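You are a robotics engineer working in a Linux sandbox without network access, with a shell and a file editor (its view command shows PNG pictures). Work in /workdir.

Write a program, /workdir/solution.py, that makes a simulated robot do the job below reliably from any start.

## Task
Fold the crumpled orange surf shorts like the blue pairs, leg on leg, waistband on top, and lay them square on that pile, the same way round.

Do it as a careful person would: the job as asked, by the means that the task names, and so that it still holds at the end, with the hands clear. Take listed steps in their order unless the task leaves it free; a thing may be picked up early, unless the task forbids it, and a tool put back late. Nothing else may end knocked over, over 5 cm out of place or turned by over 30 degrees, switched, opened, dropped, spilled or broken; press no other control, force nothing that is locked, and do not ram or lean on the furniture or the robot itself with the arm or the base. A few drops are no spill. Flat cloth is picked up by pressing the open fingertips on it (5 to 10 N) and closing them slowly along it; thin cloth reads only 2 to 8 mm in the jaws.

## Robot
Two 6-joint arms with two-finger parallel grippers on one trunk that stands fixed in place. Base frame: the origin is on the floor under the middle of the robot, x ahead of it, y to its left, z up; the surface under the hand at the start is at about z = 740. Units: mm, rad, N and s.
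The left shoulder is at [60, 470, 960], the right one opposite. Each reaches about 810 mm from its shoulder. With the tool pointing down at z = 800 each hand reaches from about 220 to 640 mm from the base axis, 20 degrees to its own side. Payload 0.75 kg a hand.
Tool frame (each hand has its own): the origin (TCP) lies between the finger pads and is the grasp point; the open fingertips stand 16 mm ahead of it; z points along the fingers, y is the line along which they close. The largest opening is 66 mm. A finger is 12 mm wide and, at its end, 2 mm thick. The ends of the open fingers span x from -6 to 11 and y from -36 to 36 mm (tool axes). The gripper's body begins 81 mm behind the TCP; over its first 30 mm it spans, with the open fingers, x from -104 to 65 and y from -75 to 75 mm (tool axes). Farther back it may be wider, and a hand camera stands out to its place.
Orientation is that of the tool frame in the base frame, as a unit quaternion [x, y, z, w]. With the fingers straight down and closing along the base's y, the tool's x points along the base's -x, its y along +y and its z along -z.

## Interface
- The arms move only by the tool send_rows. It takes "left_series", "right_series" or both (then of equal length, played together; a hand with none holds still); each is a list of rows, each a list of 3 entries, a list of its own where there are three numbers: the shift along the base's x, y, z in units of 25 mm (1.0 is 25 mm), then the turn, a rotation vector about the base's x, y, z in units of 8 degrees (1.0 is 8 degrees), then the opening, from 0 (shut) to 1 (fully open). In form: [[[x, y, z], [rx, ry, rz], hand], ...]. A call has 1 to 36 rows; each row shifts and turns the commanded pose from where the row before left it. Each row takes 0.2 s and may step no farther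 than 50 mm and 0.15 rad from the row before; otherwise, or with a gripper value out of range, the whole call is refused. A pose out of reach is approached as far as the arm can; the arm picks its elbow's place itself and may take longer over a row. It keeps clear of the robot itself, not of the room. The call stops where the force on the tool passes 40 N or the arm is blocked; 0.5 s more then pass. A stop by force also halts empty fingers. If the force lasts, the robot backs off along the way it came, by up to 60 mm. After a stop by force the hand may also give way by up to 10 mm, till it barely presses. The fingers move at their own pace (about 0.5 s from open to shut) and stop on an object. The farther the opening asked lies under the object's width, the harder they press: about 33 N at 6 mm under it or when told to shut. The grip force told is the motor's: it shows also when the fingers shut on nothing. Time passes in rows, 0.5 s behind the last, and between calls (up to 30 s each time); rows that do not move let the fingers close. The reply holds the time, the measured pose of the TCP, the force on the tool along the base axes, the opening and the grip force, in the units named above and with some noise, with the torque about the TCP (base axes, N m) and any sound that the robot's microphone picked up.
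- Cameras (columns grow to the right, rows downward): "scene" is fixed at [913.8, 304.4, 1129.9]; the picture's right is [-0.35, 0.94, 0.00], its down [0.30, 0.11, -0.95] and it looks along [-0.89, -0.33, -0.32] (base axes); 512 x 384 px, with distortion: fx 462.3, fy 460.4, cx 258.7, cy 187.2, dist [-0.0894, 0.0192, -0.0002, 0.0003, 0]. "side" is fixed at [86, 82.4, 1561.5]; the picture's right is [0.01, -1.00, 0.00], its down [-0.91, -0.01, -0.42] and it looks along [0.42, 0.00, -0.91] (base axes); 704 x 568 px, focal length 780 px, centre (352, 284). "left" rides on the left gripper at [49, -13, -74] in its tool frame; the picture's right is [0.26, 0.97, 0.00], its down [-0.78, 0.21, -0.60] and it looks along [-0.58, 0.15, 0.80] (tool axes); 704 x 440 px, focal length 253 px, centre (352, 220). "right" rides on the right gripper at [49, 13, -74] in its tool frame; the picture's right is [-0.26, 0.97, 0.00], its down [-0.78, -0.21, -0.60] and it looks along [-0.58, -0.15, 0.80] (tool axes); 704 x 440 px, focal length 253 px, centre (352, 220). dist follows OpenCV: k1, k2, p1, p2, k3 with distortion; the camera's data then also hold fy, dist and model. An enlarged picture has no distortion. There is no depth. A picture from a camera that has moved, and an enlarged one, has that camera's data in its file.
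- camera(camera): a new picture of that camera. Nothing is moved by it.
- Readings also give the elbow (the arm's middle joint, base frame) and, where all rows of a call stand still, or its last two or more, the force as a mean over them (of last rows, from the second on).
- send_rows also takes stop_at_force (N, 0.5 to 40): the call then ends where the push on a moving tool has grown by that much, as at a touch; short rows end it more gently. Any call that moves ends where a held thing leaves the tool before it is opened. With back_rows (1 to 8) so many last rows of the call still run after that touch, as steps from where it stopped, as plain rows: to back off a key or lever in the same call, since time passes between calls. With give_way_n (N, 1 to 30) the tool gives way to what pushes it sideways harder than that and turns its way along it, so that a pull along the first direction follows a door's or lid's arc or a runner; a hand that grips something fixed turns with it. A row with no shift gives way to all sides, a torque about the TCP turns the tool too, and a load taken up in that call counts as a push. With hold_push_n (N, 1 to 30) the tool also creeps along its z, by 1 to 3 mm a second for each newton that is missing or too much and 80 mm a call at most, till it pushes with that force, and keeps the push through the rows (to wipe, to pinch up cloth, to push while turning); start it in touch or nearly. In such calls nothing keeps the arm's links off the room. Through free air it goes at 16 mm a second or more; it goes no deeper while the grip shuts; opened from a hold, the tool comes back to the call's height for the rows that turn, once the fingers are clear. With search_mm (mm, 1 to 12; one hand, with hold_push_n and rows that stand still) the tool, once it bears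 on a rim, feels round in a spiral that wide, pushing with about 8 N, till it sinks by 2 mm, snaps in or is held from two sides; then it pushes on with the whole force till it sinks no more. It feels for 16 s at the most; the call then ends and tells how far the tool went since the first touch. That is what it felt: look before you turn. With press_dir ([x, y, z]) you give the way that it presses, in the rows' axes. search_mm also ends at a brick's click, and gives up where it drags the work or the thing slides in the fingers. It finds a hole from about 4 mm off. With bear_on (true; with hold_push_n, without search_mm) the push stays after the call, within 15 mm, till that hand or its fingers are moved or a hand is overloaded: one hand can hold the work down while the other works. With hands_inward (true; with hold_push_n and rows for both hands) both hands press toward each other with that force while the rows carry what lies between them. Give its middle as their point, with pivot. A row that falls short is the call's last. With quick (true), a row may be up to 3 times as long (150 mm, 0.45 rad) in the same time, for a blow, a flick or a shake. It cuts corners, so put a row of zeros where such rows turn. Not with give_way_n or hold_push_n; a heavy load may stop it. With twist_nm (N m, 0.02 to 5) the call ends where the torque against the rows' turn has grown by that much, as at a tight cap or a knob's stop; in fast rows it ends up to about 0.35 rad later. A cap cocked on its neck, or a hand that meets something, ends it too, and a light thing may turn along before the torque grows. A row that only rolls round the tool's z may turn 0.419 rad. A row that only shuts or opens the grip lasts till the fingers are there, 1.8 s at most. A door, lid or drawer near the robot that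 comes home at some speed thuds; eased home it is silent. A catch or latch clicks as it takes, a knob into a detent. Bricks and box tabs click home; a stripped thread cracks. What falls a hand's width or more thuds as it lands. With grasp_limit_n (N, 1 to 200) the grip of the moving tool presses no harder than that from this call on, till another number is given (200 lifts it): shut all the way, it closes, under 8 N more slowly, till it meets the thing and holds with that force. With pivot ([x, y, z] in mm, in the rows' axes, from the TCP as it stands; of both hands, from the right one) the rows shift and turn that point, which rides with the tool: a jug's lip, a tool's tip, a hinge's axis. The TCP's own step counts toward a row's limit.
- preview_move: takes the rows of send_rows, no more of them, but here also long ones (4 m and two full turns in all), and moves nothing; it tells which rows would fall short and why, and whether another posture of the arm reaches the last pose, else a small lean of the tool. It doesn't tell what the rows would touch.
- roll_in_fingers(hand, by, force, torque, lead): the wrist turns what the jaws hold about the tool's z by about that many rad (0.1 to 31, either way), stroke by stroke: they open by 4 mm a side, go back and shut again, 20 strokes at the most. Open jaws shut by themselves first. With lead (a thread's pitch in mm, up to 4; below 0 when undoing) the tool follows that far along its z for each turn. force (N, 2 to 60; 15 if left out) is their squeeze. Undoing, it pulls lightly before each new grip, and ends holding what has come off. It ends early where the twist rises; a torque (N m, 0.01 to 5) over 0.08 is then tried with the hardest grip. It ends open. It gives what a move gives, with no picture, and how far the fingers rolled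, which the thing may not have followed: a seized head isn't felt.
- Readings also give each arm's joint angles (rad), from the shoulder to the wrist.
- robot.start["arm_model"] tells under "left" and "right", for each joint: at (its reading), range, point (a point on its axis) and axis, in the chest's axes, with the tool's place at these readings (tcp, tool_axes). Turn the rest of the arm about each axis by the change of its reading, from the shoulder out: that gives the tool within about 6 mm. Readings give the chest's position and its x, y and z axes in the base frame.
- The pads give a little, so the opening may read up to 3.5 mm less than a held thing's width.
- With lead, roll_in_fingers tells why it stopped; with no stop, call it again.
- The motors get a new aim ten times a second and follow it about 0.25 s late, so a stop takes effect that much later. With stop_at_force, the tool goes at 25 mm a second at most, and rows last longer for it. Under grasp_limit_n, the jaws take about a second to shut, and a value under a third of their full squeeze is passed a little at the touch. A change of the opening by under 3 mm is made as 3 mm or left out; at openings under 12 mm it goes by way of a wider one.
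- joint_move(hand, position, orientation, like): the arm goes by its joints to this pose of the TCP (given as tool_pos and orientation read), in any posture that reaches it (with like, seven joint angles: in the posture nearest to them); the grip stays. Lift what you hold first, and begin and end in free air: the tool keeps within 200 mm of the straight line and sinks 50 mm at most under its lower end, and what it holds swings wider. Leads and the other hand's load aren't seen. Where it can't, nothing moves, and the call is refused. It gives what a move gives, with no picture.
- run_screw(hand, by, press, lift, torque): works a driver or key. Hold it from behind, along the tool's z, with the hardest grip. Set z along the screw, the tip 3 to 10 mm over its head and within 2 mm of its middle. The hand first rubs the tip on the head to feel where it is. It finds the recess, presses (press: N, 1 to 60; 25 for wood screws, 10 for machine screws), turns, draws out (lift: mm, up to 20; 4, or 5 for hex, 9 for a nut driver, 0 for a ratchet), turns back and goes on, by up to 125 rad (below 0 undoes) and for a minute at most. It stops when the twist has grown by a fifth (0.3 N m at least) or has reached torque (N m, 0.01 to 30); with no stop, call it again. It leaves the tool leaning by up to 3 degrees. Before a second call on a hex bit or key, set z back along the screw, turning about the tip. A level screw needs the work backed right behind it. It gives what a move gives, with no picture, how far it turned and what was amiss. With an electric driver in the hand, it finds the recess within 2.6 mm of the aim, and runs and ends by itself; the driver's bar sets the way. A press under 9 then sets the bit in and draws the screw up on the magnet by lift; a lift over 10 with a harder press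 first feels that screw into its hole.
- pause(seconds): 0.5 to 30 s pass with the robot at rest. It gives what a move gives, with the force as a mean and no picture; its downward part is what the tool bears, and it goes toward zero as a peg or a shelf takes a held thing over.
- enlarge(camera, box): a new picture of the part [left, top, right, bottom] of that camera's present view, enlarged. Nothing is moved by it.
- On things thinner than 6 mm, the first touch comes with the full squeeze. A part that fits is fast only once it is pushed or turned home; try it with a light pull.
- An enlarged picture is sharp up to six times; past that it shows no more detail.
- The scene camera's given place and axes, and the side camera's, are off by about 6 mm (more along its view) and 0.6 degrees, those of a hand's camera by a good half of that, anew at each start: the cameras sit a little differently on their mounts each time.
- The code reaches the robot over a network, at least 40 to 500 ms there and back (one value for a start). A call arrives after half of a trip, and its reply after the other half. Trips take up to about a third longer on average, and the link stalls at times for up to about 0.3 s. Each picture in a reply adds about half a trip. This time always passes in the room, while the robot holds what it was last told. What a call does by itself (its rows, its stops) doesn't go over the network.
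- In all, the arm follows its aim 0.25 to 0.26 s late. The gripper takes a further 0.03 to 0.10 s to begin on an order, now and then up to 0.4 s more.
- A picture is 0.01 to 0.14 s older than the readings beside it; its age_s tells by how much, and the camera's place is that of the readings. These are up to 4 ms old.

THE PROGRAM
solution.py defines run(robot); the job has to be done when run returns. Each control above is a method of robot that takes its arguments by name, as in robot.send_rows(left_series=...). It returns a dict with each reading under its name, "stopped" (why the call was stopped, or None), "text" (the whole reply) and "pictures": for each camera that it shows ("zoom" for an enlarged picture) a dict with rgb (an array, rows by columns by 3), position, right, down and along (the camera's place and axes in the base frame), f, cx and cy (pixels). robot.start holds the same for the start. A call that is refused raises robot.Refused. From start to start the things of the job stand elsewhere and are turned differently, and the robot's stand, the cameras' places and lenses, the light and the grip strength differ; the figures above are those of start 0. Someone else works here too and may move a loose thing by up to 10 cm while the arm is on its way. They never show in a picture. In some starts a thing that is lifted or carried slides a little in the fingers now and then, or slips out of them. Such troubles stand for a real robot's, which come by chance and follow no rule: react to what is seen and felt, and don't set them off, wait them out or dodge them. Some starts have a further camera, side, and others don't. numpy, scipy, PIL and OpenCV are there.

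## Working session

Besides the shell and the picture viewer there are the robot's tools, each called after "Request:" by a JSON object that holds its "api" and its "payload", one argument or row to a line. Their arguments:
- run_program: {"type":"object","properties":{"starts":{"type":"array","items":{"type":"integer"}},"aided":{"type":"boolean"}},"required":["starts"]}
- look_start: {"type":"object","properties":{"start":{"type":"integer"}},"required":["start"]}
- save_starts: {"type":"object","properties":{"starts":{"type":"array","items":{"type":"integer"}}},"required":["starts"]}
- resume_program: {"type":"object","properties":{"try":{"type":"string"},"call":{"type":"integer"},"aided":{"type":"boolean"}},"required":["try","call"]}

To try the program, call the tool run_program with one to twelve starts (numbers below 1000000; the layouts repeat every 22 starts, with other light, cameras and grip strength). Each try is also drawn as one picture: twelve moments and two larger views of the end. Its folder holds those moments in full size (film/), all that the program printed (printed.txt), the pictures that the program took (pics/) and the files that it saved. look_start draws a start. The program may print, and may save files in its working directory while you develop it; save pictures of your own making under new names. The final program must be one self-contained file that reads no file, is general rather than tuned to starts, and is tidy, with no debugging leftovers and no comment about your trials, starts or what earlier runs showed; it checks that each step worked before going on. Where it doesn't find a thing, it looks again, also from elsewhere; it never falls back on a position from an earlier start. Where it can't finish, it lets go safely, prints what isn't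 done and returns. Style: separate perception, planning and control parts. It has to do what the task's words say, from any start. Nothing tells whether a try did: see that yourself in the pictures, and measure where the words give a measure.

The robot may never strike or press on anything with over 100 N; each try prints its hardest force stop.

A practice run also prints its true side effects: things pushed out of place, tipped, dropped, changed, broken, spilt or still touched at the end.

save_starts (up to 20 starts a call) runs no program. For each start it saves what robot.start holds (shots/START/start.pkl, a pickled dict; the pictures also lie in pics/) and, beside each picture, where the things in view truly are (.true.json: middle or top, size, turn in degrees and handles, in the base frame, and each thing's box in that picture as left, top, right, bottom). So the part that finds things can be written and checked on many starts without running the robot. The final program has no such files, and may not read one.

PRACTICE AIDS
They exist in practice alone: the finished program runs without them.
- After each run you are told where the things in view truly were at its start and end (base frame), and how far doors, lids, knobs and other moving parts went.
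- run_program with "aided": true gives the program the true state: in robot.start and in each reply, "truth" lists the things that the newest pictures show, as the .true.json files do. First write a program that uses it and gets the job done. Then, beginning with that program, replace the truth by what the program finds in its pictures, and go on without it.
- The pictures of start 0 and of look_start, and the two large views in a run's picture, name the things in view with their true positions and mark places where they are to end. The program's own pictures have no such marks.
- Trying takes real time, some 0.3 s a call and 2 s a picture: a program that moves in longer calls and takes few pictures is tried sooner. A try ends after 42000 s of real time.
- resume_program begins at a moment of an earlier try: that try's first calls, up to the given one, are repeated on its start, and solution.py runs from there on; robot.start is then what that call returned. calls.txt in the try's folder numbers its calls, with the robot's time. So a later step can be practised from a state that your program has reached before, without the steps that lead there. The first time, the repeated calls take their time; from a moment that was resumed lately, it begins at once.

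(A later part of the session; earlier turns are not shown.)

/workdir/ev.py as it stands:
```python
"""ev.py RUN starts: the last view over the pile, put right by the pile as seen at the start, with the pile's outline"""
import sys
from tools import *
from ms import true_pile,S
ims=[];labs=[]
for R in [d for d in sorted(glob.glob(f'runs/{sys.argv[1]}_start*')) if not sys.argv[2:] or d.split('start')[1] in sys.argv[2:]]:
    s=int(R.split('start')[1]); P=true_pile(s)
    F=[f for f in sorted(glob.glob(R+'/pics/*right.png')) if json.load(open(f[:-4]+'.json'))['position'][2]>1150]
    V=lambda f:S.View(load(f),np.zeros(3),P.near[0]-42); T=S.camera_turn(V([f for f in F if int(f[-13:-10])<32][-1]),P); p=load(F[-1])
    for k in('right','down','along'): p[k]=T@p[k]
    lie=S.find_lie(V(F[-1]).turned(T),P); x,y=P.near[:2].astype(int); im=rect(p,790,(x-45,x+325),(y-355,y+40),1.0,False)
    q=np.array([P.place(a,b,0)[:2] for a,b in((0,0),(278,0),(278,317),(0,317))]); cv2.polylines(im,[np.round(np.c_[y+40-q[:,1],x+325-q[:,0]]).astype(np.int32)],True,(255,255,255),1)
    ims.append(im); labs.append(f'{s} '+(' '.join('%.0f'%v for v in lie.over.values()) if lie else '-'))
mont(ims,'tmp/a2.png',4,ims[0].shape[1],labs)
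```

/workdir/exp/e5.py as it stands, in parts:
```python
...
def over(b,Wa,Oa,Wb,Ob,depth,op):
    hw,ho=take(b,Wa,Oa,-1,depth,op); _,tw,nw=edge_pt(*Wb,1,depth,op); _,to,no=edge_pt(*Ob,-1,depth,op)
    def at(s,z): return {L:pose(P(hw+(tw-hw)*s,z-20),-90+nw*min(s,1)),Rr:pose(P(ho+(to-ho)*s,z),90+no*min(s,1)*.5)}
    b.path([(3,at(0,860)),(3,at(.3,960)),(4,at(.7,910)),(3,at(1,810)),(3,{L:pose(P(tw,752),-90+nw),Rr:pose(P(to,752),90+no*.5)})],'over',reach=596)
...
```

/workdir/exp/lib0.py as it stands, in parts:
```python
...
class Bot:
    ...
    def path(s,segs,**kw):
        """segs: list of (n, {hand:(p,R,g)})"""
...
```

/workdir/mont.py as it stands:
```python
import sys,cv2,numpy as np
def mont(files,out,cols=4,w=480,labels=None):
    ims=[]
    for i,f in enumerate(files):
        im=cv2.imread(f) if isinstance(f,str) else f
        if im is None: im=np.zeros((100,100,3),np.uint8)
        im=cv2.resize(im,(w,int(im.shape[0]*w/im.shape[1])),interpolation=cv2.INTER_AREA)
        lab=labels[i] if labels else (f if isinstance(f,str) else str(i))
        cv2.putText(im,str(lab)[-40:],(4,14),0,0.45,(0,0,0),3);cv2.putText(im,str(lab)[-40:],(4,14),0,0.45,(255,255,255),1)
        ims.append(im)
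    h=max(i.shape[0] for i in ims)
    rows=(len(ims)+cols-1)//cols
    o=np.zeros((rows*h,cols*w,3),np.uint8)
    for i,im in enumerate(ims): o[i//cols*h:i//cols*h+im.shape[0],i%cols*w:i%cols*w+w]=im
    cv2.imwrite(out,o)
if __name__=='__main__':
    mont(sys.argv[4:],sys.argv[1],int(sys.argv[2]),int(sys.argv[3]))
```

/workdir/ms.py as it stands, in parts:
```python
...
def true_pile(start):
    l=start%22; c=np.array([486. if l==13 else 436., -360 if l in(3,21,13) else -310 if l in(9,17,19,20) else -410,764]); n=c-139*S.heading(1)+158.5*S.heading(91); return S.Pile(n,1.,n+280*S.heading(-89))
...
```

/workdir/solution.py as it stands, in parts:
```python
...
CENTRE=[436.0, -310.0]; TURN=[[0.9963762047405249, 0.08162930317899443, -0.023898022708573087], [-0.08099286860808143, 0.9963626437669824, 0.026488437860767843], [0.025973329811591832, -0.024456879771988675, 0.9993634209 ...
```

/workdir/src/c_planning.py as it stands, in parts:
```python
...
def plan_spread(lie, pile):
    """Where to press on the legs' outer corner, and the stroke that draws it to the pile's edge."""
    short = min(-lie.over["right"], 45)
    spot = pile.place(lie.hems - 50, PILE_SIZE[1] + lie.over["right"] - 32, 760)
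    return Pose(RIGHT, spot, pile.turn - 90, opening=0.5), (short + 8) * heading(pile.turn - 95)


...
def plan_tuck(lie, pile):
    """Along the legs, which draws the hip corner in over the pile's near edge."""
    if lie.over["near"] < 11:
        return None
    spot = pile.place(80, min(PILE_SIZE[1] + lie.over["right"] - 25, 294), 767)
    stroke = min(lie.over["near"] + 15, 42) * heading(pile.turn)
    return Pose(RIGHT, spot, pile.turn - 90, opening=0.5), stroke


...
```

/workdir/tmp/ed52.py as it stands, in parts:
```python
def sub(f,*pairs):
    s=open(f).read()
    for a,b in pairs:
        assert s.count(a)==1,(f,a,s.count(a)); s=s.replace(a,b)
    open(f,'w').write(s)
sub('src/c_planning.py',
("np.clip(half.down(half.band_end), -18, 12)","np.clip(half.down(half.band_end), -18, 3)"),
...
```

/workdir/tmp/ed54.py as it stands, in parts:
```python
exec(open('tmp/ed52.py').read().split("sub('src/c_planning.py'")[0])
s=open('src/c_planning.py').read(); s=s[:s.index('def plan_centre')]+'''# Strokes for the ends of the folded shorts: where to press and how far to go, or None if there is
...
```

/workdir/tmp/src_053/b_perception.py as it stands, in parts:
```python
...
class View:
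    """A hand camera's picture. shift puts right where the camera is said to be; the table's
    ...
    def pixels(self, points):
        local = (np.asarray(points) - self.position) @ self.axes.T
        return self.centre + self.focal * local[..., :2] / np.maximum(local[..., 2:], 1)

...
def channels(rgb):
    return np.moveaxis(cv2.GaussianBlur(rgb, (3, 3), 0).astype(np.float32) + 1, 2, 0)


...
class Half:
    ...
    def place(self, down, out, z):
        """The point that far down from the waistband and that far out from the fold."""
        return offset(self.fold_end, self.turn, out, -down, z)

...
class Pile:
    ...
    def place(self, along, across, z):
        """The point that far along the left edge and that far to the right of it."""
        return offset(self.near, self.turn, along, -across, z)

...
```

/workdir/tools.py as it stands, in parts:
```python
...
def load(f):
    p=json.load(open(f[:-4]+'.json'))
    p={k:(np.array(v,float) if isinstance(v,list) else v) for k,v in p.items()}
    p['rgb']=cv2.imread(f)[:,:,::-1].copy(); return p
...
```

View /workdir/tmp/a3.png

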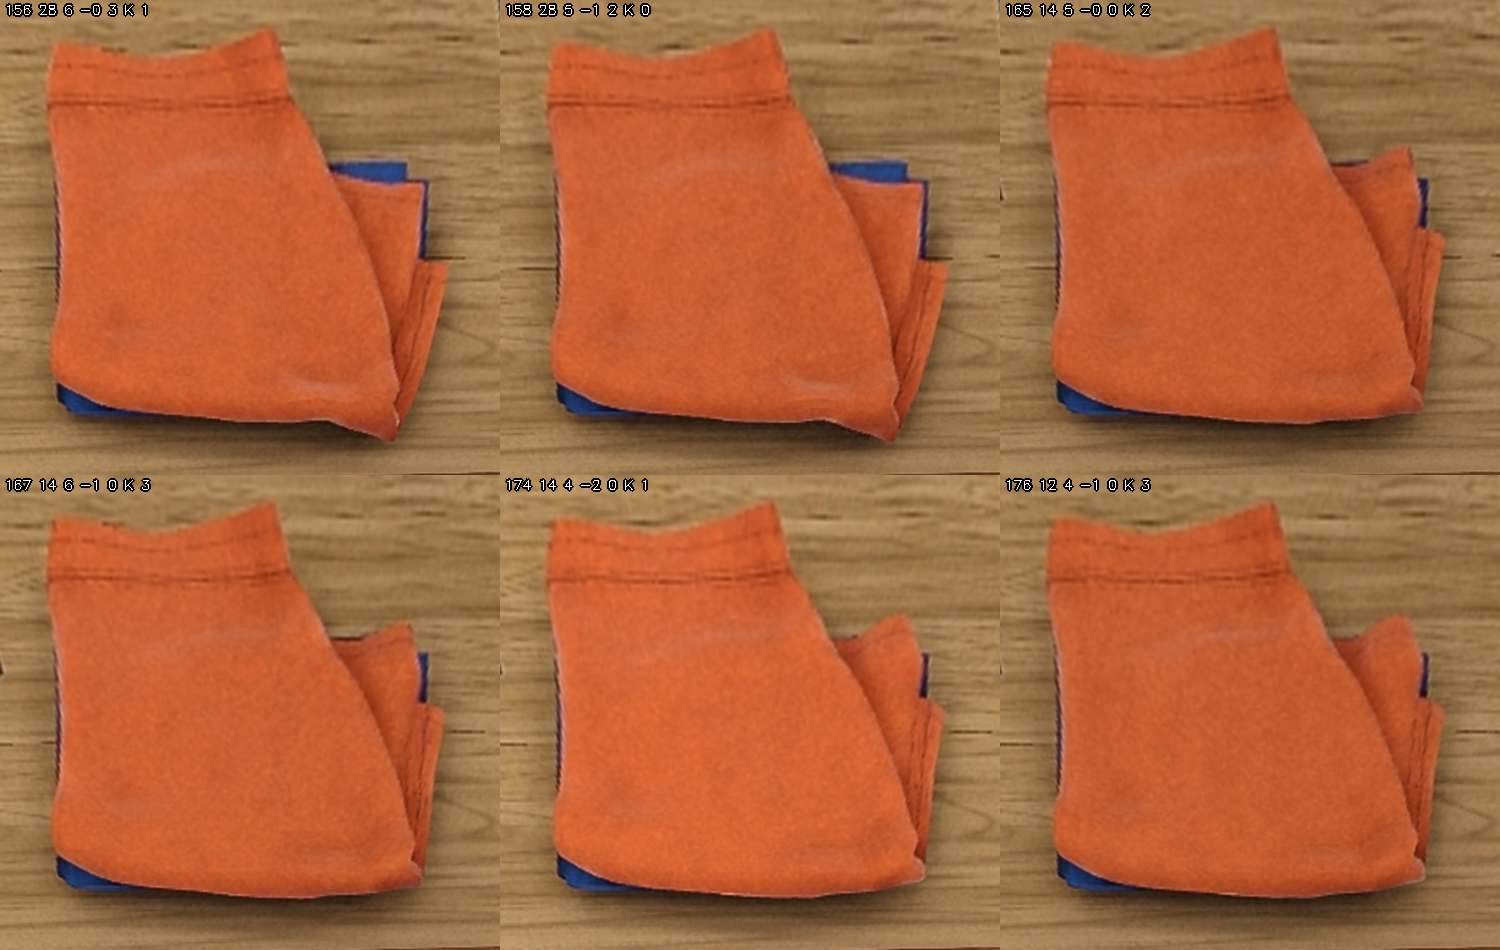

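Request:
{"api": "resume_program", "payload": {
  "try": "052_start317",
  "call": 130,
  "aided": true
}}

```text
start 317: the program ran to its end; ended at 166 s after 20 calls; force stops 0; side effects: none; picture: runs/055_start317/film.png
truly, at the start (base frame, mm): orange surf shorts middle [478.0, 160.0, 767.0], its own corners (two of the hem, then the upper outer ends) [[530.0, 135.0, 741.0], [491.0, 253.0, 741.0], [510.0, 199.0, 753.0], [564.0, 183.0, 741.0]], the middle of its top edge [465.0, 302.0, 774.0], 24% lying open; folded blue shorts middle [436.0, -310.0, 764.0], turned -89.0 degrees; folded blue shorts middle [428.0, -313.0, 748.0], turned -91.0 degrees
truly, at the end (base frame, mm): orange surf shorts middle [419.0, -305.0, 782.0], its own corners (two of the hem, then the upper outer ends) [[460.0, -465.0, 774.0], [489.0, -456.0, 778.0], [566.0, -354.0, 780.0], [552.0, -357.0, 810.0]], the middle of its top edge [566.0, -181.0, 801.0], 30% lying open
seen 21 -9 -11 7 hems 184 | corners -20 277, 169 316, 272 30, 22 15 | own 155 314, 169 316, 268 206, 252 208, 271 33 top 818.0
  stroke 36 1 tip 82 289 776 F -3 1 15 -> 110 289 775 F -12 0 19
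seen 12 -9 -12 6 hems 203 | corners -6 291, 188 309, 272 29, 22 16 | own 159 315, 188 309, 268 205, 254 209, 271 32 top 818.0
  stroke 27 0 tip 82 290 776 F -4 -0 17 -> 99 289 775 F -14 -1 22
seen 10 -6 -12 6 hems 210 | corners -3 292, 189 305, 272 29, 22 16 | own 160 314, 189 305, 268 205, 254 208, 271 32 top 818.0
fine
```

```bash
cd /workdir && cat > tmp/ed56.py <<'E'
exec(open('tmp/ed52.py').read().split("sub('src/c_planning.py'")[0])
sub('src/c_planning.py',('if lie.over["near"] < 11:','if lie.over["near"] < 12:'),('lie.over["right"] - 32, 760)','lie.over["right"] - 32, 763)'))
E
python tmp/ed56.py && python mk3.py && python dry5.py 22 13 | tail -6; awk 'length>100' solution.py; grep -c "CENTRE\|truth" solution.py; tail -12 solution.py; rm -rf tmp/src_056; cp -r src tmp/src_056
```

```text
Not done: the shorts lie folded on the pile, but differ from it: near edge by 18 mm, far edge by -32 mm, left edge by 19 mm
cpu 10.9

== start 13
Not done: the shorts lie folded on the pile, but differ from it: near edge by 17 mm, far edge by -33 mm, left edge by 19 mm
cpu 11.8
0


def run(robot):
    """Does the job; where it cannot, the hands let go and what is not done is printed."""
    job = Job(robot)
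    try:
        job.do()
    except (Failed, robot.Refused, ValueError) as trouble:
        job.arms.let_go(TOW_HEIGHT)
        print("Not done:", trouble)
    else:
        print("The shorts lie folded on the pile.")
```

Request:
{"api": "run_program", "payload": {
  "starts": [314,326,332,334,335,337,338,340,341,342,344,346],
  "aided": false
}}

```text
start 314: the program ran to its end; ended at 168 s after 127 calls; force stops 0; side effects: none; picture: runs/056_start314/film.png
truly, at the start (base frame, mm): orange surf shorts middle [447.0, 39.0, 767.0], its own corners (two of the hem, then the upper outer ends) [[496.0, 9.0, 741.0], [471.0, 130.0, 741.0], [483.0, 74.0, 753.0], [535.0, 52.0, 741.0]], the middle of its top edge [450.0, 181.0, 773.0], 24% lying open; folded blue shorts middle [436.0, -410.0, 764.0], turned -89.0 degrees; folded blue shorts middle [428.0, -413.0, 748.0], turned -91.0 degrees
truly, at the end (base frame, mm): orange surf shorts middle [424.0, -397.0, 783.0], its own corners (two of the hem, then the upper outer ends) [[447.0, -564.0, 777.0], [482.0, -542.0, 784.0], [580.0, -445.0, 775.0], [561.0, -437.0, 815.0]], the middle of its top edge [568.0, -265.0, 801.0], 30% lying open
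The shorts lie folded on the pile.

start 326: the program ran to its end; ended at 153 s after 136 calls; force stops 0; side effects: none; picture: runs/056_start326/film.png
truly, at the start (base frame, mm): orange surf shorts middle [476.0, 23.0, 767.0], its own corners (two of the hem, then the upper outer ends) [[518.0, -17.0, 741.0], [519.0, 108.0, 741.0], [519.0, 50.0, 753.0], [565.0, 17.0, 741.0]], the middle of its top edge [509.0, 162.0, 773.0], 24% lying open; folded blue shorts middle [436.0, -410.0, 764.0], turned -89.0 degrees; folded blue shorts middle [428.0, -413.0, 748.0], turned -91.0 degrees
truly, at the end (base frame, mm): orange surf shorts middle [426.0, -402.0, 783.0], its own corners (two of the hem, then the upper outer ends) [[474.0, -574.0, 776.0], [480.0, -565.0, 785.0], [576.0, -444.0, 780.0], [558.0, -450.0, 810.0]], the middle of its top edge [565.0, -270.0, 797.0], 29% lying open
The shorts lie folded on the pile.

start 332: the program ran to its end; ended at 169 s after 127 calls; force stops 0; side effects: none; picture: runs/056_start332/film.png
truly, at the start (base frame, mm): orange surf shorts middle [464.0, 117.0, 767.0], its own corners (two of the hem, then the upper outer ends) [[495.0, 68.0, 741.0], [526.0, 189.0, 741.0], [512.0, 132.0, 753.0], [549.0, 90.0, 741.0]], the middle of its top edge [529.0, 244.0, 773.0], 24% lying open; folded blue shorts middle [436.0, -410.0, 764.0], turned -89.0 degrees; folded blue shorts middle [428.0, -413.0, 748.0], turned -91.0 degrees
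truly, at the end (base frame, mm): orange surf shorts middle [428.0, -393.0, 783.0], its own corners (two of the hem, then the upper outer ends) [[447.0, -561.0, 773.0], [451.0, -564.0, 782.0], [586.0, -445.0, 781.0], [565.0, -441.0, 811.0]], the middle of its top edge [583.0, -266.0, 795.0], 30% lying open
The shorts lie folded on the pile.

start 334: the program ran to its end; ended at 152 s after 126 calls; force stops 0; side effects: none; picture: runs/056_start334/film.png
truly, at the start (base frame, mm): orange surf shorts middle [513.0, 61.0, 767.0], its own corners (two of the hem, then the upper outer ends) [[543.0, 11.0, 741.0], [577.0, 130.0, 741.0], [562.0, 75.0, 753.0], [597.0, 31.0, 741.0]], the middle of its top edge [582.0, 186.0, 773.0], 24% lying open; folded blue shorts middle [436.0, -410.0, 764.0], turned -89.0 degrees; folded blue shorts middle [428.0, -413.0, 748.0], turned -91.0 degrees
truly, at the end (base frame, mm): orange surf shorts middle [432.0, -393.0, 784.0], its own corners (two of the hem, then the upper outer ends) [[488.0, -546.0, 782.0], [514.0, -531.0, 784.0], [576.0, -443.0, 775.0], [561.0, -441.0, 815.0]], the middle of its top edge [571.0, -266.0, 800.0], 30% lying open
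The shorts lie folded on the pile.

start 335: the program ran to its end; ended at 150 s after 132 calls; force stops 0; side effects: none; picture: runs/056_start335/film.png
truly, at the start (base frame, mm): orange surf shorts middle [480.0, 6.0, 767.0], its own corners (two of the hem, then the upper outer ends) [[526.0, -30.0, 741.0], [514.0, 94.0, 741.0], [520.0, 37.0, 753.0], [570.0, 9.0, 741.0]], the middle of its top edge [499.0, 147.0, 773.0], 24% lying open; folded blue shorts middle [436.0, -410.0, 764.0], turned -89.0 degrees; folded blue shorts middle [428.0, -413.0, 748.0], turned -91.0 degrees
truly, at the end (base frame, mm): orange surf shorts middle [480.0, 6.0, 767.0], its own corners (two of the hem, then the upper outer ends) [[526.0, -30.0, 741.0], [514.0, 94.0, 741.0], [520.0, 37.0, 753.0], [570.0, 9.0, 741.0]], the middle of its top edge [499.0, 147.0, 773.0], 24% lying open; folded blue shorts middle [436.0, -410.0, 764.0], turned -89.0 degrees; folded blue shorts middle [428.0, -413.0, 748.0], turned -91.0 degrees
Not done: the blue pile was not found

start 337: the program ran to its end; ended at 164 s after 129 calls; force stops 0; side effects: none; picture: runs/056_start337/film.png
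truly, at the start (base frame, mm): orange surf shorts middle [488.0, 18.0, 767.0], its own corners (two of the hem, then the upper outer ends) [[536.0, -14.0, 741.0], [515.0, 108.0, 741.0], [525.0, 52.0, 753.0], [576.0, 28.0, 741.0]], the middle of its top edge [496.0, 160.0, 773.0], 24% lying open
truly, at the end (base frame, mm): orange surf shorts middle [434.0, -401.0, 782.0], its own corners (two of the hem, then the upper outer ends) [[489.0, -573.0, 776.0], [518.0, -551.0, 771.0], [577.0, -452.0, 780.0], [556.0, -443.0, 817.0]], the middle of its top edge [568.0, -282.0, 802.0], 30% lying open
The shorts lie folded on the pile.

start 338: the program ran to its end; ended at 200 s after 150 calls; force stops 0; side effects: none; picture: runs/056_start338/film.png
truly, at the start (base frame, mm): orange surf shorts middle [451.0, 93.0, 767.0], its own corners (two of the hem, then the upper outer ends) [[491.0, 52.0, 741.0], [497.0, 176.0, 741.0], [495.0, 118.0, 753.0], [539.0, 84.0, 741.0]], the middle of its top edge [489.0, 231.0, 773.0], 24% lying open; folded blue shorts middle [436.0, -410.0, 764.0], turned -89.0 degrees
truly, at the end (base frame, mm): orange surf shorts middle [439.0, -406.0, 784.0], its own corners (two of the hem, then the upper outer ends) [[482.0, -551.0, 774.0], [460.0, -573.0, 787.0], [589.0, -459.0, 777.0], [565.0, -445.0, 815.0]], the middle of its top edge [576.0, -286.0, 791.0], 28% lying open
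The shorts lie folded on the pile.

start 340: the program ran to its end; ended at 158 s after 118 calls; force stops 0; side effects: none; picture: runs/056_start340/film.png
truly, at the start (base frame, mm): orange surf shorts middle [464.0, 24.0, 767.0], its own corners (two of the hem, then the upper outer ends) [[505.0, -16.0, 741.0], [507.0, 108.0, 741.0], [507.0, 51.0, 753.0], [553.0, 18.0, 741.0]], the middle of its top edge [498.0, 163.0, 773.0], 24% lying open; folded blue shorts middle [436.0, -410.0, 764.0], turned -89.0 degrees; folded blue shorts middle [428.0, -413.0, 748.0], turned -91.0 degrees
truly, at the end (base frame, mm): orange surf shorts middle [428.0, -395.0, 783.0], its own corners (two of the hem, then the upper outer ends) [[469.0, -555.0, 776.0], [491.0, -554.0, 786.0], [576.0, -439.0, 778.0], [564.0, -445.0, 809.0]], the middle of its top edge [569.0, -277.0, 804.0], 30% lying open
The shorts lie folded on the pile.

start 341: the program ran to its end; ended at 149 s after 122 calls; force stops 0; side effects: none; picture: runs/056_start341/film.png
truly, at the start (base frame, mm): orange surf shorts middle [469.0, 63.0, 767.0], its own corners (two of the hem, then the upper outer ends) [[505.0, 19.0, 741.0], [520.0, 143.0, 741.0], [514.0, 85.0, 753.0], [556.0, 47.0, 741.0]], the middle of its top edge [516.0, 197.0, 773.0], 24% lying open; folded blue shorts middle [436.0, -410.0, 764.0], turned -89.0 degrees; folded blue shorts middle [428.0, -413.0, 748.0], turned -91.0 degrees
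truly, at the end (base frame, mm): orange surf shorts middle [425.0, -394.0, 783.0], its own corners (two of the hem, then the upper outer ends) [[465.0, -557.0, 774.0], [457.0, -564.0, 780.0], [584.0, -445.0, 780.0], [552.0, -442.0, 809.0]], the middle of its top edge [572.0, -274.0, 797.0], 30% lying open
The shorts lie folded on the pile.

start 342: the program ran to its end; ended at 147 s after 113 calls; force stops 0; side effects: none; picture: runs/056_start342/film.png
truly, at the start (base frame, mm): orange surf shorts middle [491.0, 3.0, 767.0], its own corners (two of the hem, then the upper outer ends) [[534.0, -34.0, 741.0], [529.0, 90.0, 741.0], [532.0, 32.0, 753.0], [580.0, 2.0, 741.0]], the middle of its top edge [517.0, 144.0, 773.0], 24% lying open
truly, at the end (base frame, mm): orange surf shorts middle [420.0, -400.0, 782.0], its own corners (two of the hem, then the upper outer ends) [[441.0, -570.0, 766.0], [445.0, -579.0, 779.0], [577.0, -449.0, 781.0], [562.0, -439.0, 809.0]], the middle of its top edge [572.0, -276.0, 797.0], 30% lying open
The shorts lie folded on the pile.

start 344: the program ran to its end; ended at 168 s after 131 calls; force stops 0; side effects: none; picture: runs/056_start344/film.png
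truly, at the start (base frame, mm): orange surf shorts middle [448.0, 134.0, 767.0], its own corners (two of the hem, then the upper outer ends) [[486.0, 91.0, 741.0], [499.0, 214.0, 741.0], [494.0, 157.0, 753.0], [536.0, 120.0, 741.0]], the middle of its top edge [495.0, 269.0, 773.0], 24% lying open; folded blue shorts middle [436.0, -410.0, 764.0], turned -89.0 degrees; folded blue shorts middle [428.0, -413.0, 748.0], turned -91.0 degrees
truly, at the end (base frame, mm): orange surf shorts middle [427.0, -402.0, 783.0], its own corners (two of the hem, then the upper outer ends) [[440.0, -577.0, 760.0], [479.0, -566.0, 780.0], [571.0, -450.0, 780.0], [570.0, -439.0, 812.0]], the middle of its top edge [571.0, -273.0, 800.0], 31% lying open
The shorts lie folded on the pile.

start 346: the program ran to its end; ended at 130 s after 108 calls; force stops 0; side effects: none; picture: runs/056_start346/film.png
truly, at the start (base frame, mm): orange surf shorts middle [455.0, 94.0, 767.0], its own corners (two of the hem, then the upper outer ends) [[507.0, 70.0, 741.0], [468.0, 187.0, 741.0], [487.0, 133.0, 753.0], [541.0, 117.0, 741.0]], the middle of its top edge [441.0, 236.0, 773.0], 24% lying open; shallow washing basket middle [770.0, 550.0, 775.0], turned -90.0 degrees
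truly, at the end (base frame, mm): orange surf shorts middle [423.0, -393.0, 783.0], its own corners (two of the hem, then the upper outer ends) [[458.0, -556.0, 776.0], [478.0, -557.0, 786.0], [578.0, -446.0, 777.0], [569.0, -428.0, 810.0]], the middle of its top edge [570.0, -262.0, 794.0], 31% lying open
The shorts lie folded on the pile.
```

```bash
cd /workdir && python ms.py 056; python ev.py 056 314 326 332 334 337 338 340 341 342 344 346; cp tmp/a2.png tmp/a3.png; ls runs/056_start335/pics | grep png | tr '\n' ' '
python - <<'E'
import sys; sys.path.insert(0,'/workdir')
from tools import *
F=sorted(glob.glob('/workdir/runs/056_start335/pics/*.png'))
F=[f for f in F if f.endswith(('right.png','left.png'))][2:18]
mont([cv2.imread(f) for f in F],'/workdir/tmp/a1.png',4,400,[f.split('/')[-1] for f in F])
E
```

```text
314  6   -4    9   -5    4 K  27   5 ->    3    2   -5    6 K  20   6
326 18   -8   -2   -8    6 K  20   8
332  2    9    6    0    1 K  28  -0
334  4  -15    3   -2   -7 K  19   2
000_left.png 000_right.png 000_scene.png 000_side.png 002_left.png 003_right.png 005_right.png 008_right.png 010_right.png 012_right.png 015_right.png 017_right.png 019_right.png 022_right.png 024_right.png 026_right.png 029_left.png 031_right.png 034_right.png 036_right.png 038_right.png 041_right.png 043_right.png 045_right.png 048_right.png 050_right.png 052_right.png 055_left.png 057_right.png 060_right.png 062_right.png 064_right.png 067_right.png 069_right.png 071_right.png 074_right.png 076_right.png 079_left.png 081_right.png 084_right.png 086_right.png 088_right.png 091_right.png 093_right.png 095_right.png 098_right.png 100_right.png 102_right.png 105_left.png 107_right.png 110_right.png 112_right.png 114_right.png 116_right.png 119_right.png 121_right.png 124_right.png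 126_right.png 128_right.png 131_left.png 133_right.png 135_right.png 138_right.png 140_right.png 142_right.png 144_right.png 147_right.png 149_right.png 151_right.png 154_left.png Traceback (most recent call last):
  File "/workdir/ms.py", line 16, in <module>
    out.append(' '.join('%4.0f'%x for x in lie.over.values())+' K %3.0f %3.0f'%tuple(P.measure(K)))
                                           ^^^^^^^^
AttributeError: 'NoneType' object has no attribute 'over'
```

View /workdir/tmp/a1.png

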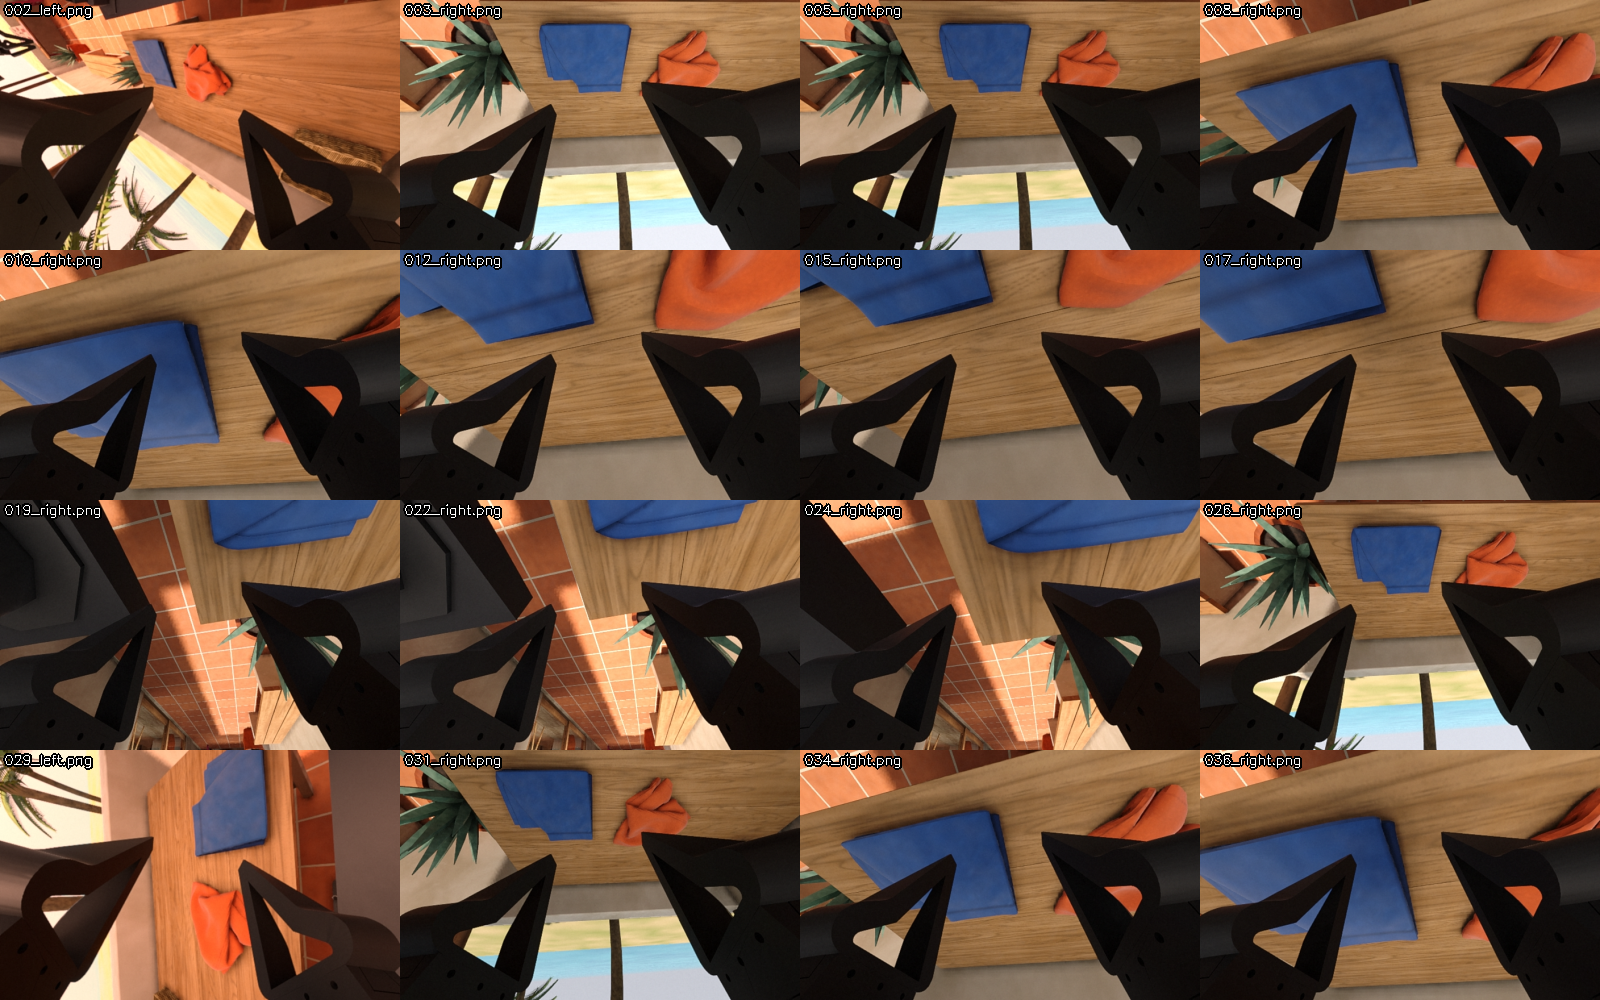

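View /workdir/tmp/a3.png

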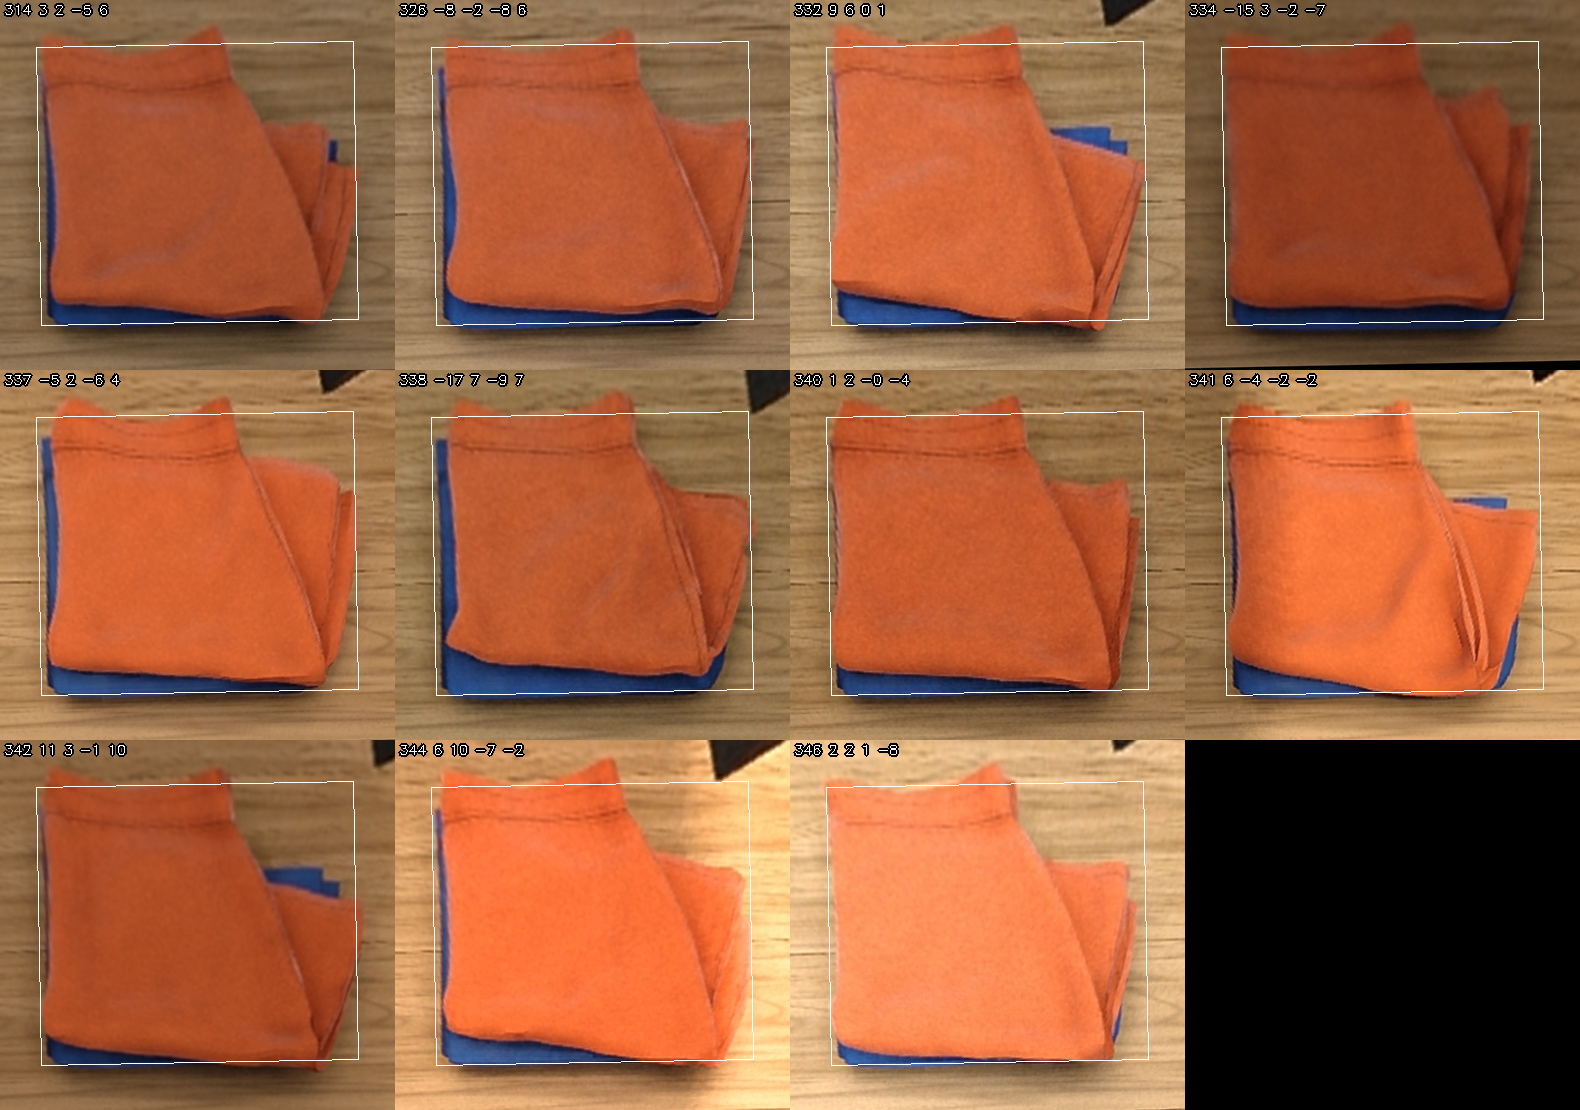

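```bash
cd /workdir && cat > tmp/cc.py <<'E'
"""colours of wood, blue and orange in the survey pictures of every run"""
import sys,glob,types,re
sys.path.insert(0,'.')
from tools import *
from ms import true_pile
S=types.ModuleType('S'); sys.modules['S']=S; exec(''.join(open(f).read() for f in sorted(glob.glob('tmp/src_056/[a-e]_*.py'))),S.__dict__)
def samp(v,pts):
    u=np.round(v.pixels(np.array(pts))).astype(int); m=(u[:,0]>=0)&(u[:,0]<704)&(u[:,1]>=0)&(u[:,1]<440); return v.rgb[u[m,1],u[m,0]].astype(float)+1
out=[]
for R in [d for r in('040','041','042','043','044','047','049','052','056') for d in sorted(glob.glob(f'runs/{r}_start*'))]:
    s=int(R.split('start')[1]); P=true_pile(s)
    L=[f for f in sorted(glob.glob(R+'/pics/*left.png')) if int(f[-12:-9])>10][0]; Rt=[f for f in sorted(glob.glob(R+'/pics/*right.png')) if int(f[-13:-10])>2][0]
    for f in (L,Rt):
        v=S.View(load(f),np.zeros(3),-np.inf)
        b=samp(v,[P.place(a,c,772) for a in range(70,200,6) for c in range(70,150,6)]); b=np.median(b,0)
        red,green,bl=S.channels(v.rgb); ratio=green/red; tan=(ratio>.62)&(ratio<.95)&(red>80)&(bl<.9*green)
        w=np.median(samp(v,[P.place(a,c,740) for a in range(330,400,5) for c in range(40,200,5)]),0)
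        out.append((s,f[-9:-4],b,w,np.median(ratio[tan]),tan.sum()))
pickle.dump(out,open('tmp/cc.pkl','wb'))
print(len(out))
def show(o): print(o[0],o[1],'blue',o[2],'b/r %.2f b/g %.2f'%(o[2][2]/o[2][0],o[2][2]/o[2][1]),'| wood',o[3],'g/r %.2f b/r %.2f'%(o[3][1]/o[3][0],o[3][2]/o[3][0]),'| tan %.2f %d'%o[4:6])
print('least blue'); [show(o) for o in sorted(out,key=lambda o:o[2][2]/o[2][0])[:10]]
print('least b/g'); [show(o) for o in sorted(out,key=lambda o:o[2][2]/o[2][1])[:5]]
print('reddest wood'); [show(o) for o in sorted(out,key=lambda o:o[3][1]/o[3][0])[:10]]
print('coldest wood'); [show(o) for o in sorted(out,key=lambda o:-o[3][2]/o[3][0])[:6]]
print('median'); [show(o) for o in sorted(out,key=lambda o:o[2][2]/o[2][0])[len(out)//2-1:len(out)//2+1]]
E
python tmp/cc.py; ls shots | wc -l
```

```text
216
least blue
335 _left blue [ 85.  95. 130.] b/r 1.53 b/g 1.37 | wood [225. 133.  76.] g/r 0.59 b/r 0.34 | tan 0.72 96223
344 _left blue [103. 136. 195.] b/r 1.89 b/g 1.43 | wood [242. 175. 113.] g/r 0.72 b/r 0.47 | tan 0.75 96196
262 right blue [ 90. 128. 191.] b/r 2.12 b/g 1.49 | wood [224. 171. 113.] g/r 0.76 b/r 0.50 | tan 0.77 119047
344 right blue [ 85. 121. 181.] b/r 2.13 b/g 1.50 | wood [216. 161. 107.] g/r 0.75 b/r 0.50 | tan 0.75 101007
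84 right blue [ 78. 114. 167.] b/r 2.14 b/g 1.46 | wood [204.  157.5 101. ] g/r 0.77 b/r 0.50 | tan 0.78 121235
23 _left blue [ 87. 127. 187.] b/r 2.15 b/g 1.47 | wood [211.  162.  104.5] g/r 0.77 b/r 0.50 | tan 0.78 99754
207 _left blue [ 74. 107. 162.] b/r 2.19 b/g 1.51 | wood [182. 139.  90.] g/r 0.76 b/r 0.49 | tan 0.77 102295
41 _left blue [115. 172. 254.] b/r 2.21 b/g 1.48 | wood [248. 209. 151.] g/r 0.84 b/r 0.61 | tan 0.84 79226
41 _left blue [115. 172. 254.] b/r 2.21 b/g 1.48 | wood [249.  209.5 152. ] g/r 0.84 b/r 0.61 | tan 0.84 78928
337 _left blue [ 71. 103. 157.] b/r 2.21 b/g 1.52 | wood [166. 129.  85.] g/r 0.78 b/r 0.51 | tan 0.79 93039
least b/g
335 _left blue [ 85.  95. 130.] b/r 1.53 b/g 1.37 | wood [225. 133.  76.] g/r 0.59 b/r 0.34 | tan 0.72 96223
344 _left blue [103. 136. 195.] b/r 1.89 b/g 1.43 | wood [242. 175. 113.] g/r 0.72 b/r 0.47 | tan 0.75 96196
84 right blue [ 78. 114. 167.] b/r 2.14 b/g 1.46 | wood [204.  157.5 101. ] g/r 0.77 b/r 0.50 | tan 0.78 121235
23 _left blue [ 87. 127. 187.] b/r 2.15 b/g 1.47 | wood [211.  162.  104.5] g/r 0.77 b/r 0.50 | tan 0.78 99754
41 _left blue [115. 172. 254.] b/r 2.21 b/g 1.48 | wood [248. 209. 151.] g/r 0.84 b/r 0.61 | tan 0.84 79226
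reddest wood
335 _left blue [ 85.  95. 130.] b/r 1.53 b/g 1.37 | wood [225. 133.  76.] g/r 0.59 b/r 0.34 | tan 0.72 96223
79 right blue [ 51.  77. 124.] b/r 2.43 b/g 1.61 | wood [158.  109.5  69. ] g/r 0.69 b/r 0.44 | tan 0.71 114683
344 _left blue [103. 136. 195.] b/r 1.89 b/g 1.43 | wood [242. 175. 113.] g/r 0.72 b/r 0.47 | tan 0.75 96196
76 _left blue [ 52.  79. 131.] b/r 2.52 b/g 1.66 | wood [152.  110.   69.5] g/r 0.72 b/r 0.46 | tan 0.73 91743
99 right blue [ 51.   82.  132.5] b/r 2.60 b/g 1.62 | wood [156. 115.  73.] g/r 0.74 b/r 0.47 | tan 0.76 123569
335 right blue [ 57.  90. 144.] b/r 2.53 b/g 1.60 | wood [173. 128.  81.] g/r 0.74 b/r 0.47 | tan 0.75 122161
61 right blue [ 49.  79. 135.] b/r 2.76 b/g 1.71 | wood [154. 114.  77.] g/r 0.74 b/r 0.50 | tan 0.75 114191
88 _left blue [ 58.  90. 145.] b/r 2.50 b/g 1.61 | wood [163. 121.  80.] g/r 0.74 b/r 0.49 | tan 0.76 93222
70 _left blue [ 52.  80. 130.] b/r 2.50 b/g 1.62 | wood [145. 108.  69.] g/r 0.74 b/r 0.48 | tan 0.75 90692
344 right blue [ 85. 121. 181.] b/r 2.13 b/g 1.50 | wood [216. 161. 107.] g/r 0.75 b/r 0.50 | tan 0.75 101007
coldest wood
57 _left blue [ 45.  79. 136.] b/r 3.02 b/g 1.72 | wood [ 61.  89. 133.] g/r 1.46 b/r 2.18 | tan 0.79 77753
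321 _left blue [ 49.  83. 137.] b/r 2.80 b/g 1.65 | wood [ 66.   92.5 131. ] g/r 1.40 b/r 1.98 | tan 0.79 86383
123 _left blue [ 85. 130. 206.] b/r 2.42 b/g 1.58 | wood [103. 139. 198.] g/r 1.35 b/r 1.92 | tan 0.81 81353
255 _left blue [ 57.  91. 144.] b/r 2.53 b/g 1.58 | wood [ 76. 100. 137.] g/r 1.32 b/r 1.80 | tan 0.77 105181
277 _left blue [ 40.  69. 119.] b/r 2.98 b/g 1.72 | wood [ 70.5  80.  110.5] g/r 1.13 b/r 1.57 | tan 0.77 81947
314 _left blue [ 62. 111. 189.] b/r 3.05 b/g 1.70 | wood [117. 127. 168.] g/r 1.09 b/r 1.44 | tan 0.84 68068
median
329 right blue [ 82. 132. 220.] b/r 2.68 b/g 1.67 | wood [218. 178. 136.] g/r 0.82 b/r 0.62 | tan 0.81 87619
251 _left blue [ 57.  94. 153.] b/r 2.68 b/g 1.63 | wood [188. 151. 105.] g/r 0.80 b/r 0.56 | tan 0.80 68985
50
```

```bash
cd /workdir && cat > tmp/wb.py <<'E'
import sys,glob,types,re
sys.path.insert(0,'.')
from tools import *
S=types.ModuleType('S'); sys.modules['S']=S; exec(''.join(open(f).read() for f in sorted(glob.glob('tmp/src_056/[a-e]_*.py'))),S.__dict__)
np.set_printoptions(precision=2)
def tone(f):
    v=S.View(load(f),np.zeros(3),-np.inf); G=np.mgrid[380:700:10,-450:350:10,740:741].reshape(3,-1).T
    u,w=v.pixels(G).astype(int).T; m=(u>=0)&(u<704)&(w>=0)&(w<440); c=v.rgb[w[m],u[m]].astype(float)+1; c=c[(c.max(1)>70)&(c.max(1)<250)]
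    return np.r_[np.median(c[:,1:]/c[:,:1],0),len(c)]
if __name__=='__main__':
    for f in sorted(glob.glob('runs/056_start335/pics/*left.png'))+sorted(glob.glob('runs/056_start344/pics/*left.png'))[:4]: print(f[9:],tone(f))
    T=[]
    for R in [d for r in('039','040','041','042','043','044','047','049','052','056') for d in sorted(glob.glob(f'runs/{r}_start*'))]:
        L=[f for f in sorted(glob.glob(R+'/pics/*left.png')) if int(f[-12:-9])>0][0]; Rt=[f for f in sorted(glob.glob(R+'/pics/*right.png')) if int(f[-13:-10])>0][0]
        T+=[(R[5:]+' L',tone(L)),(R[5:]+' R',tone(Rt))]
    A=np.array([t for _,t in T]); print(len(A)); print(np.percentile(A,[0,1,5,25,50,75,95,99,100],axis=0))
    for n,t in sorted(T,key=lambda q:q[1][0])[:8]+sorted(T,key=lambda q:q[1][1])[-6:]: print(n,t)
E
python tmp/wb.py
```

```text
start335/pics/000_left.png [  0.59   0.34 986.  ]
start335/pics/002_left.png [   0.58    0.33 2084.  ]
start335/pics/029_left.png [   0.6     0.35 1761.  ]
start335/pics/055_left.png [   0.6     0.35 1109.  ]
start335/pics/079_left.png [   0.6     0.35 1133.  ]
start335/pics/105_left.png [   0.6     0.35 1573.  ]
start335/pics/131_left.png [   0.6     0.35 1659.  ]
start335/pics/154_left.png [   0.59    0.35 1444.  ]
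start344/pics/000_left.png [  0.72   0.48 734.  ]
start344/pics/002_left.png [   0.71    0.44 2396.  ]
start344/pics/024_left.png [   0.8     0.66 1195.  ]
start344/pics/026_left.png [   0.71    0.45 2252.  ]
240
[[   0.58    0.33  633.  ]
 [   0.71    0.46 1300.63]
 [   0.74    0.47 1666.9 ]
 [   0.77    0.51 1957.25]
 [   0.79    0.55 2136.  ]
 [   0.81    0.59 2360.5 ]
 [   0.85    0.63 2408.1 ]
 [   0.87    0.68 2435.54]
 [   1.03    1.37 2479.  ]]
056_start335 L [   0.58    0.33 2084.  ]
042_start79 R [   0.7     0.45 1844.  ]
056_start344 L [   0.71    0.44 2396.  ]
039_start34 L [   0.72    0.46 2300.  ]
042_start76 L [   0.72    0.46 2356.  ]
042_start70 L [   0.73    0.46 2304.  ]
042_start70 R [   0.74    0.46 1991.  ]
041_start50 L [   0.74    0.47 2389.  ]
049_start245 R [   0.85    0.66 2091.  ]
044_start201 R [   0.85    0.67 1906.  ]
041_start60 R [   0.87    0.67 1749.  ]
049_start245 L [   0.86    0.68 2390.  ]
039_start32 L [   0.89    0.68 2407.  ]
043_start123 R [   1.03    1.37 1401.  ]
```

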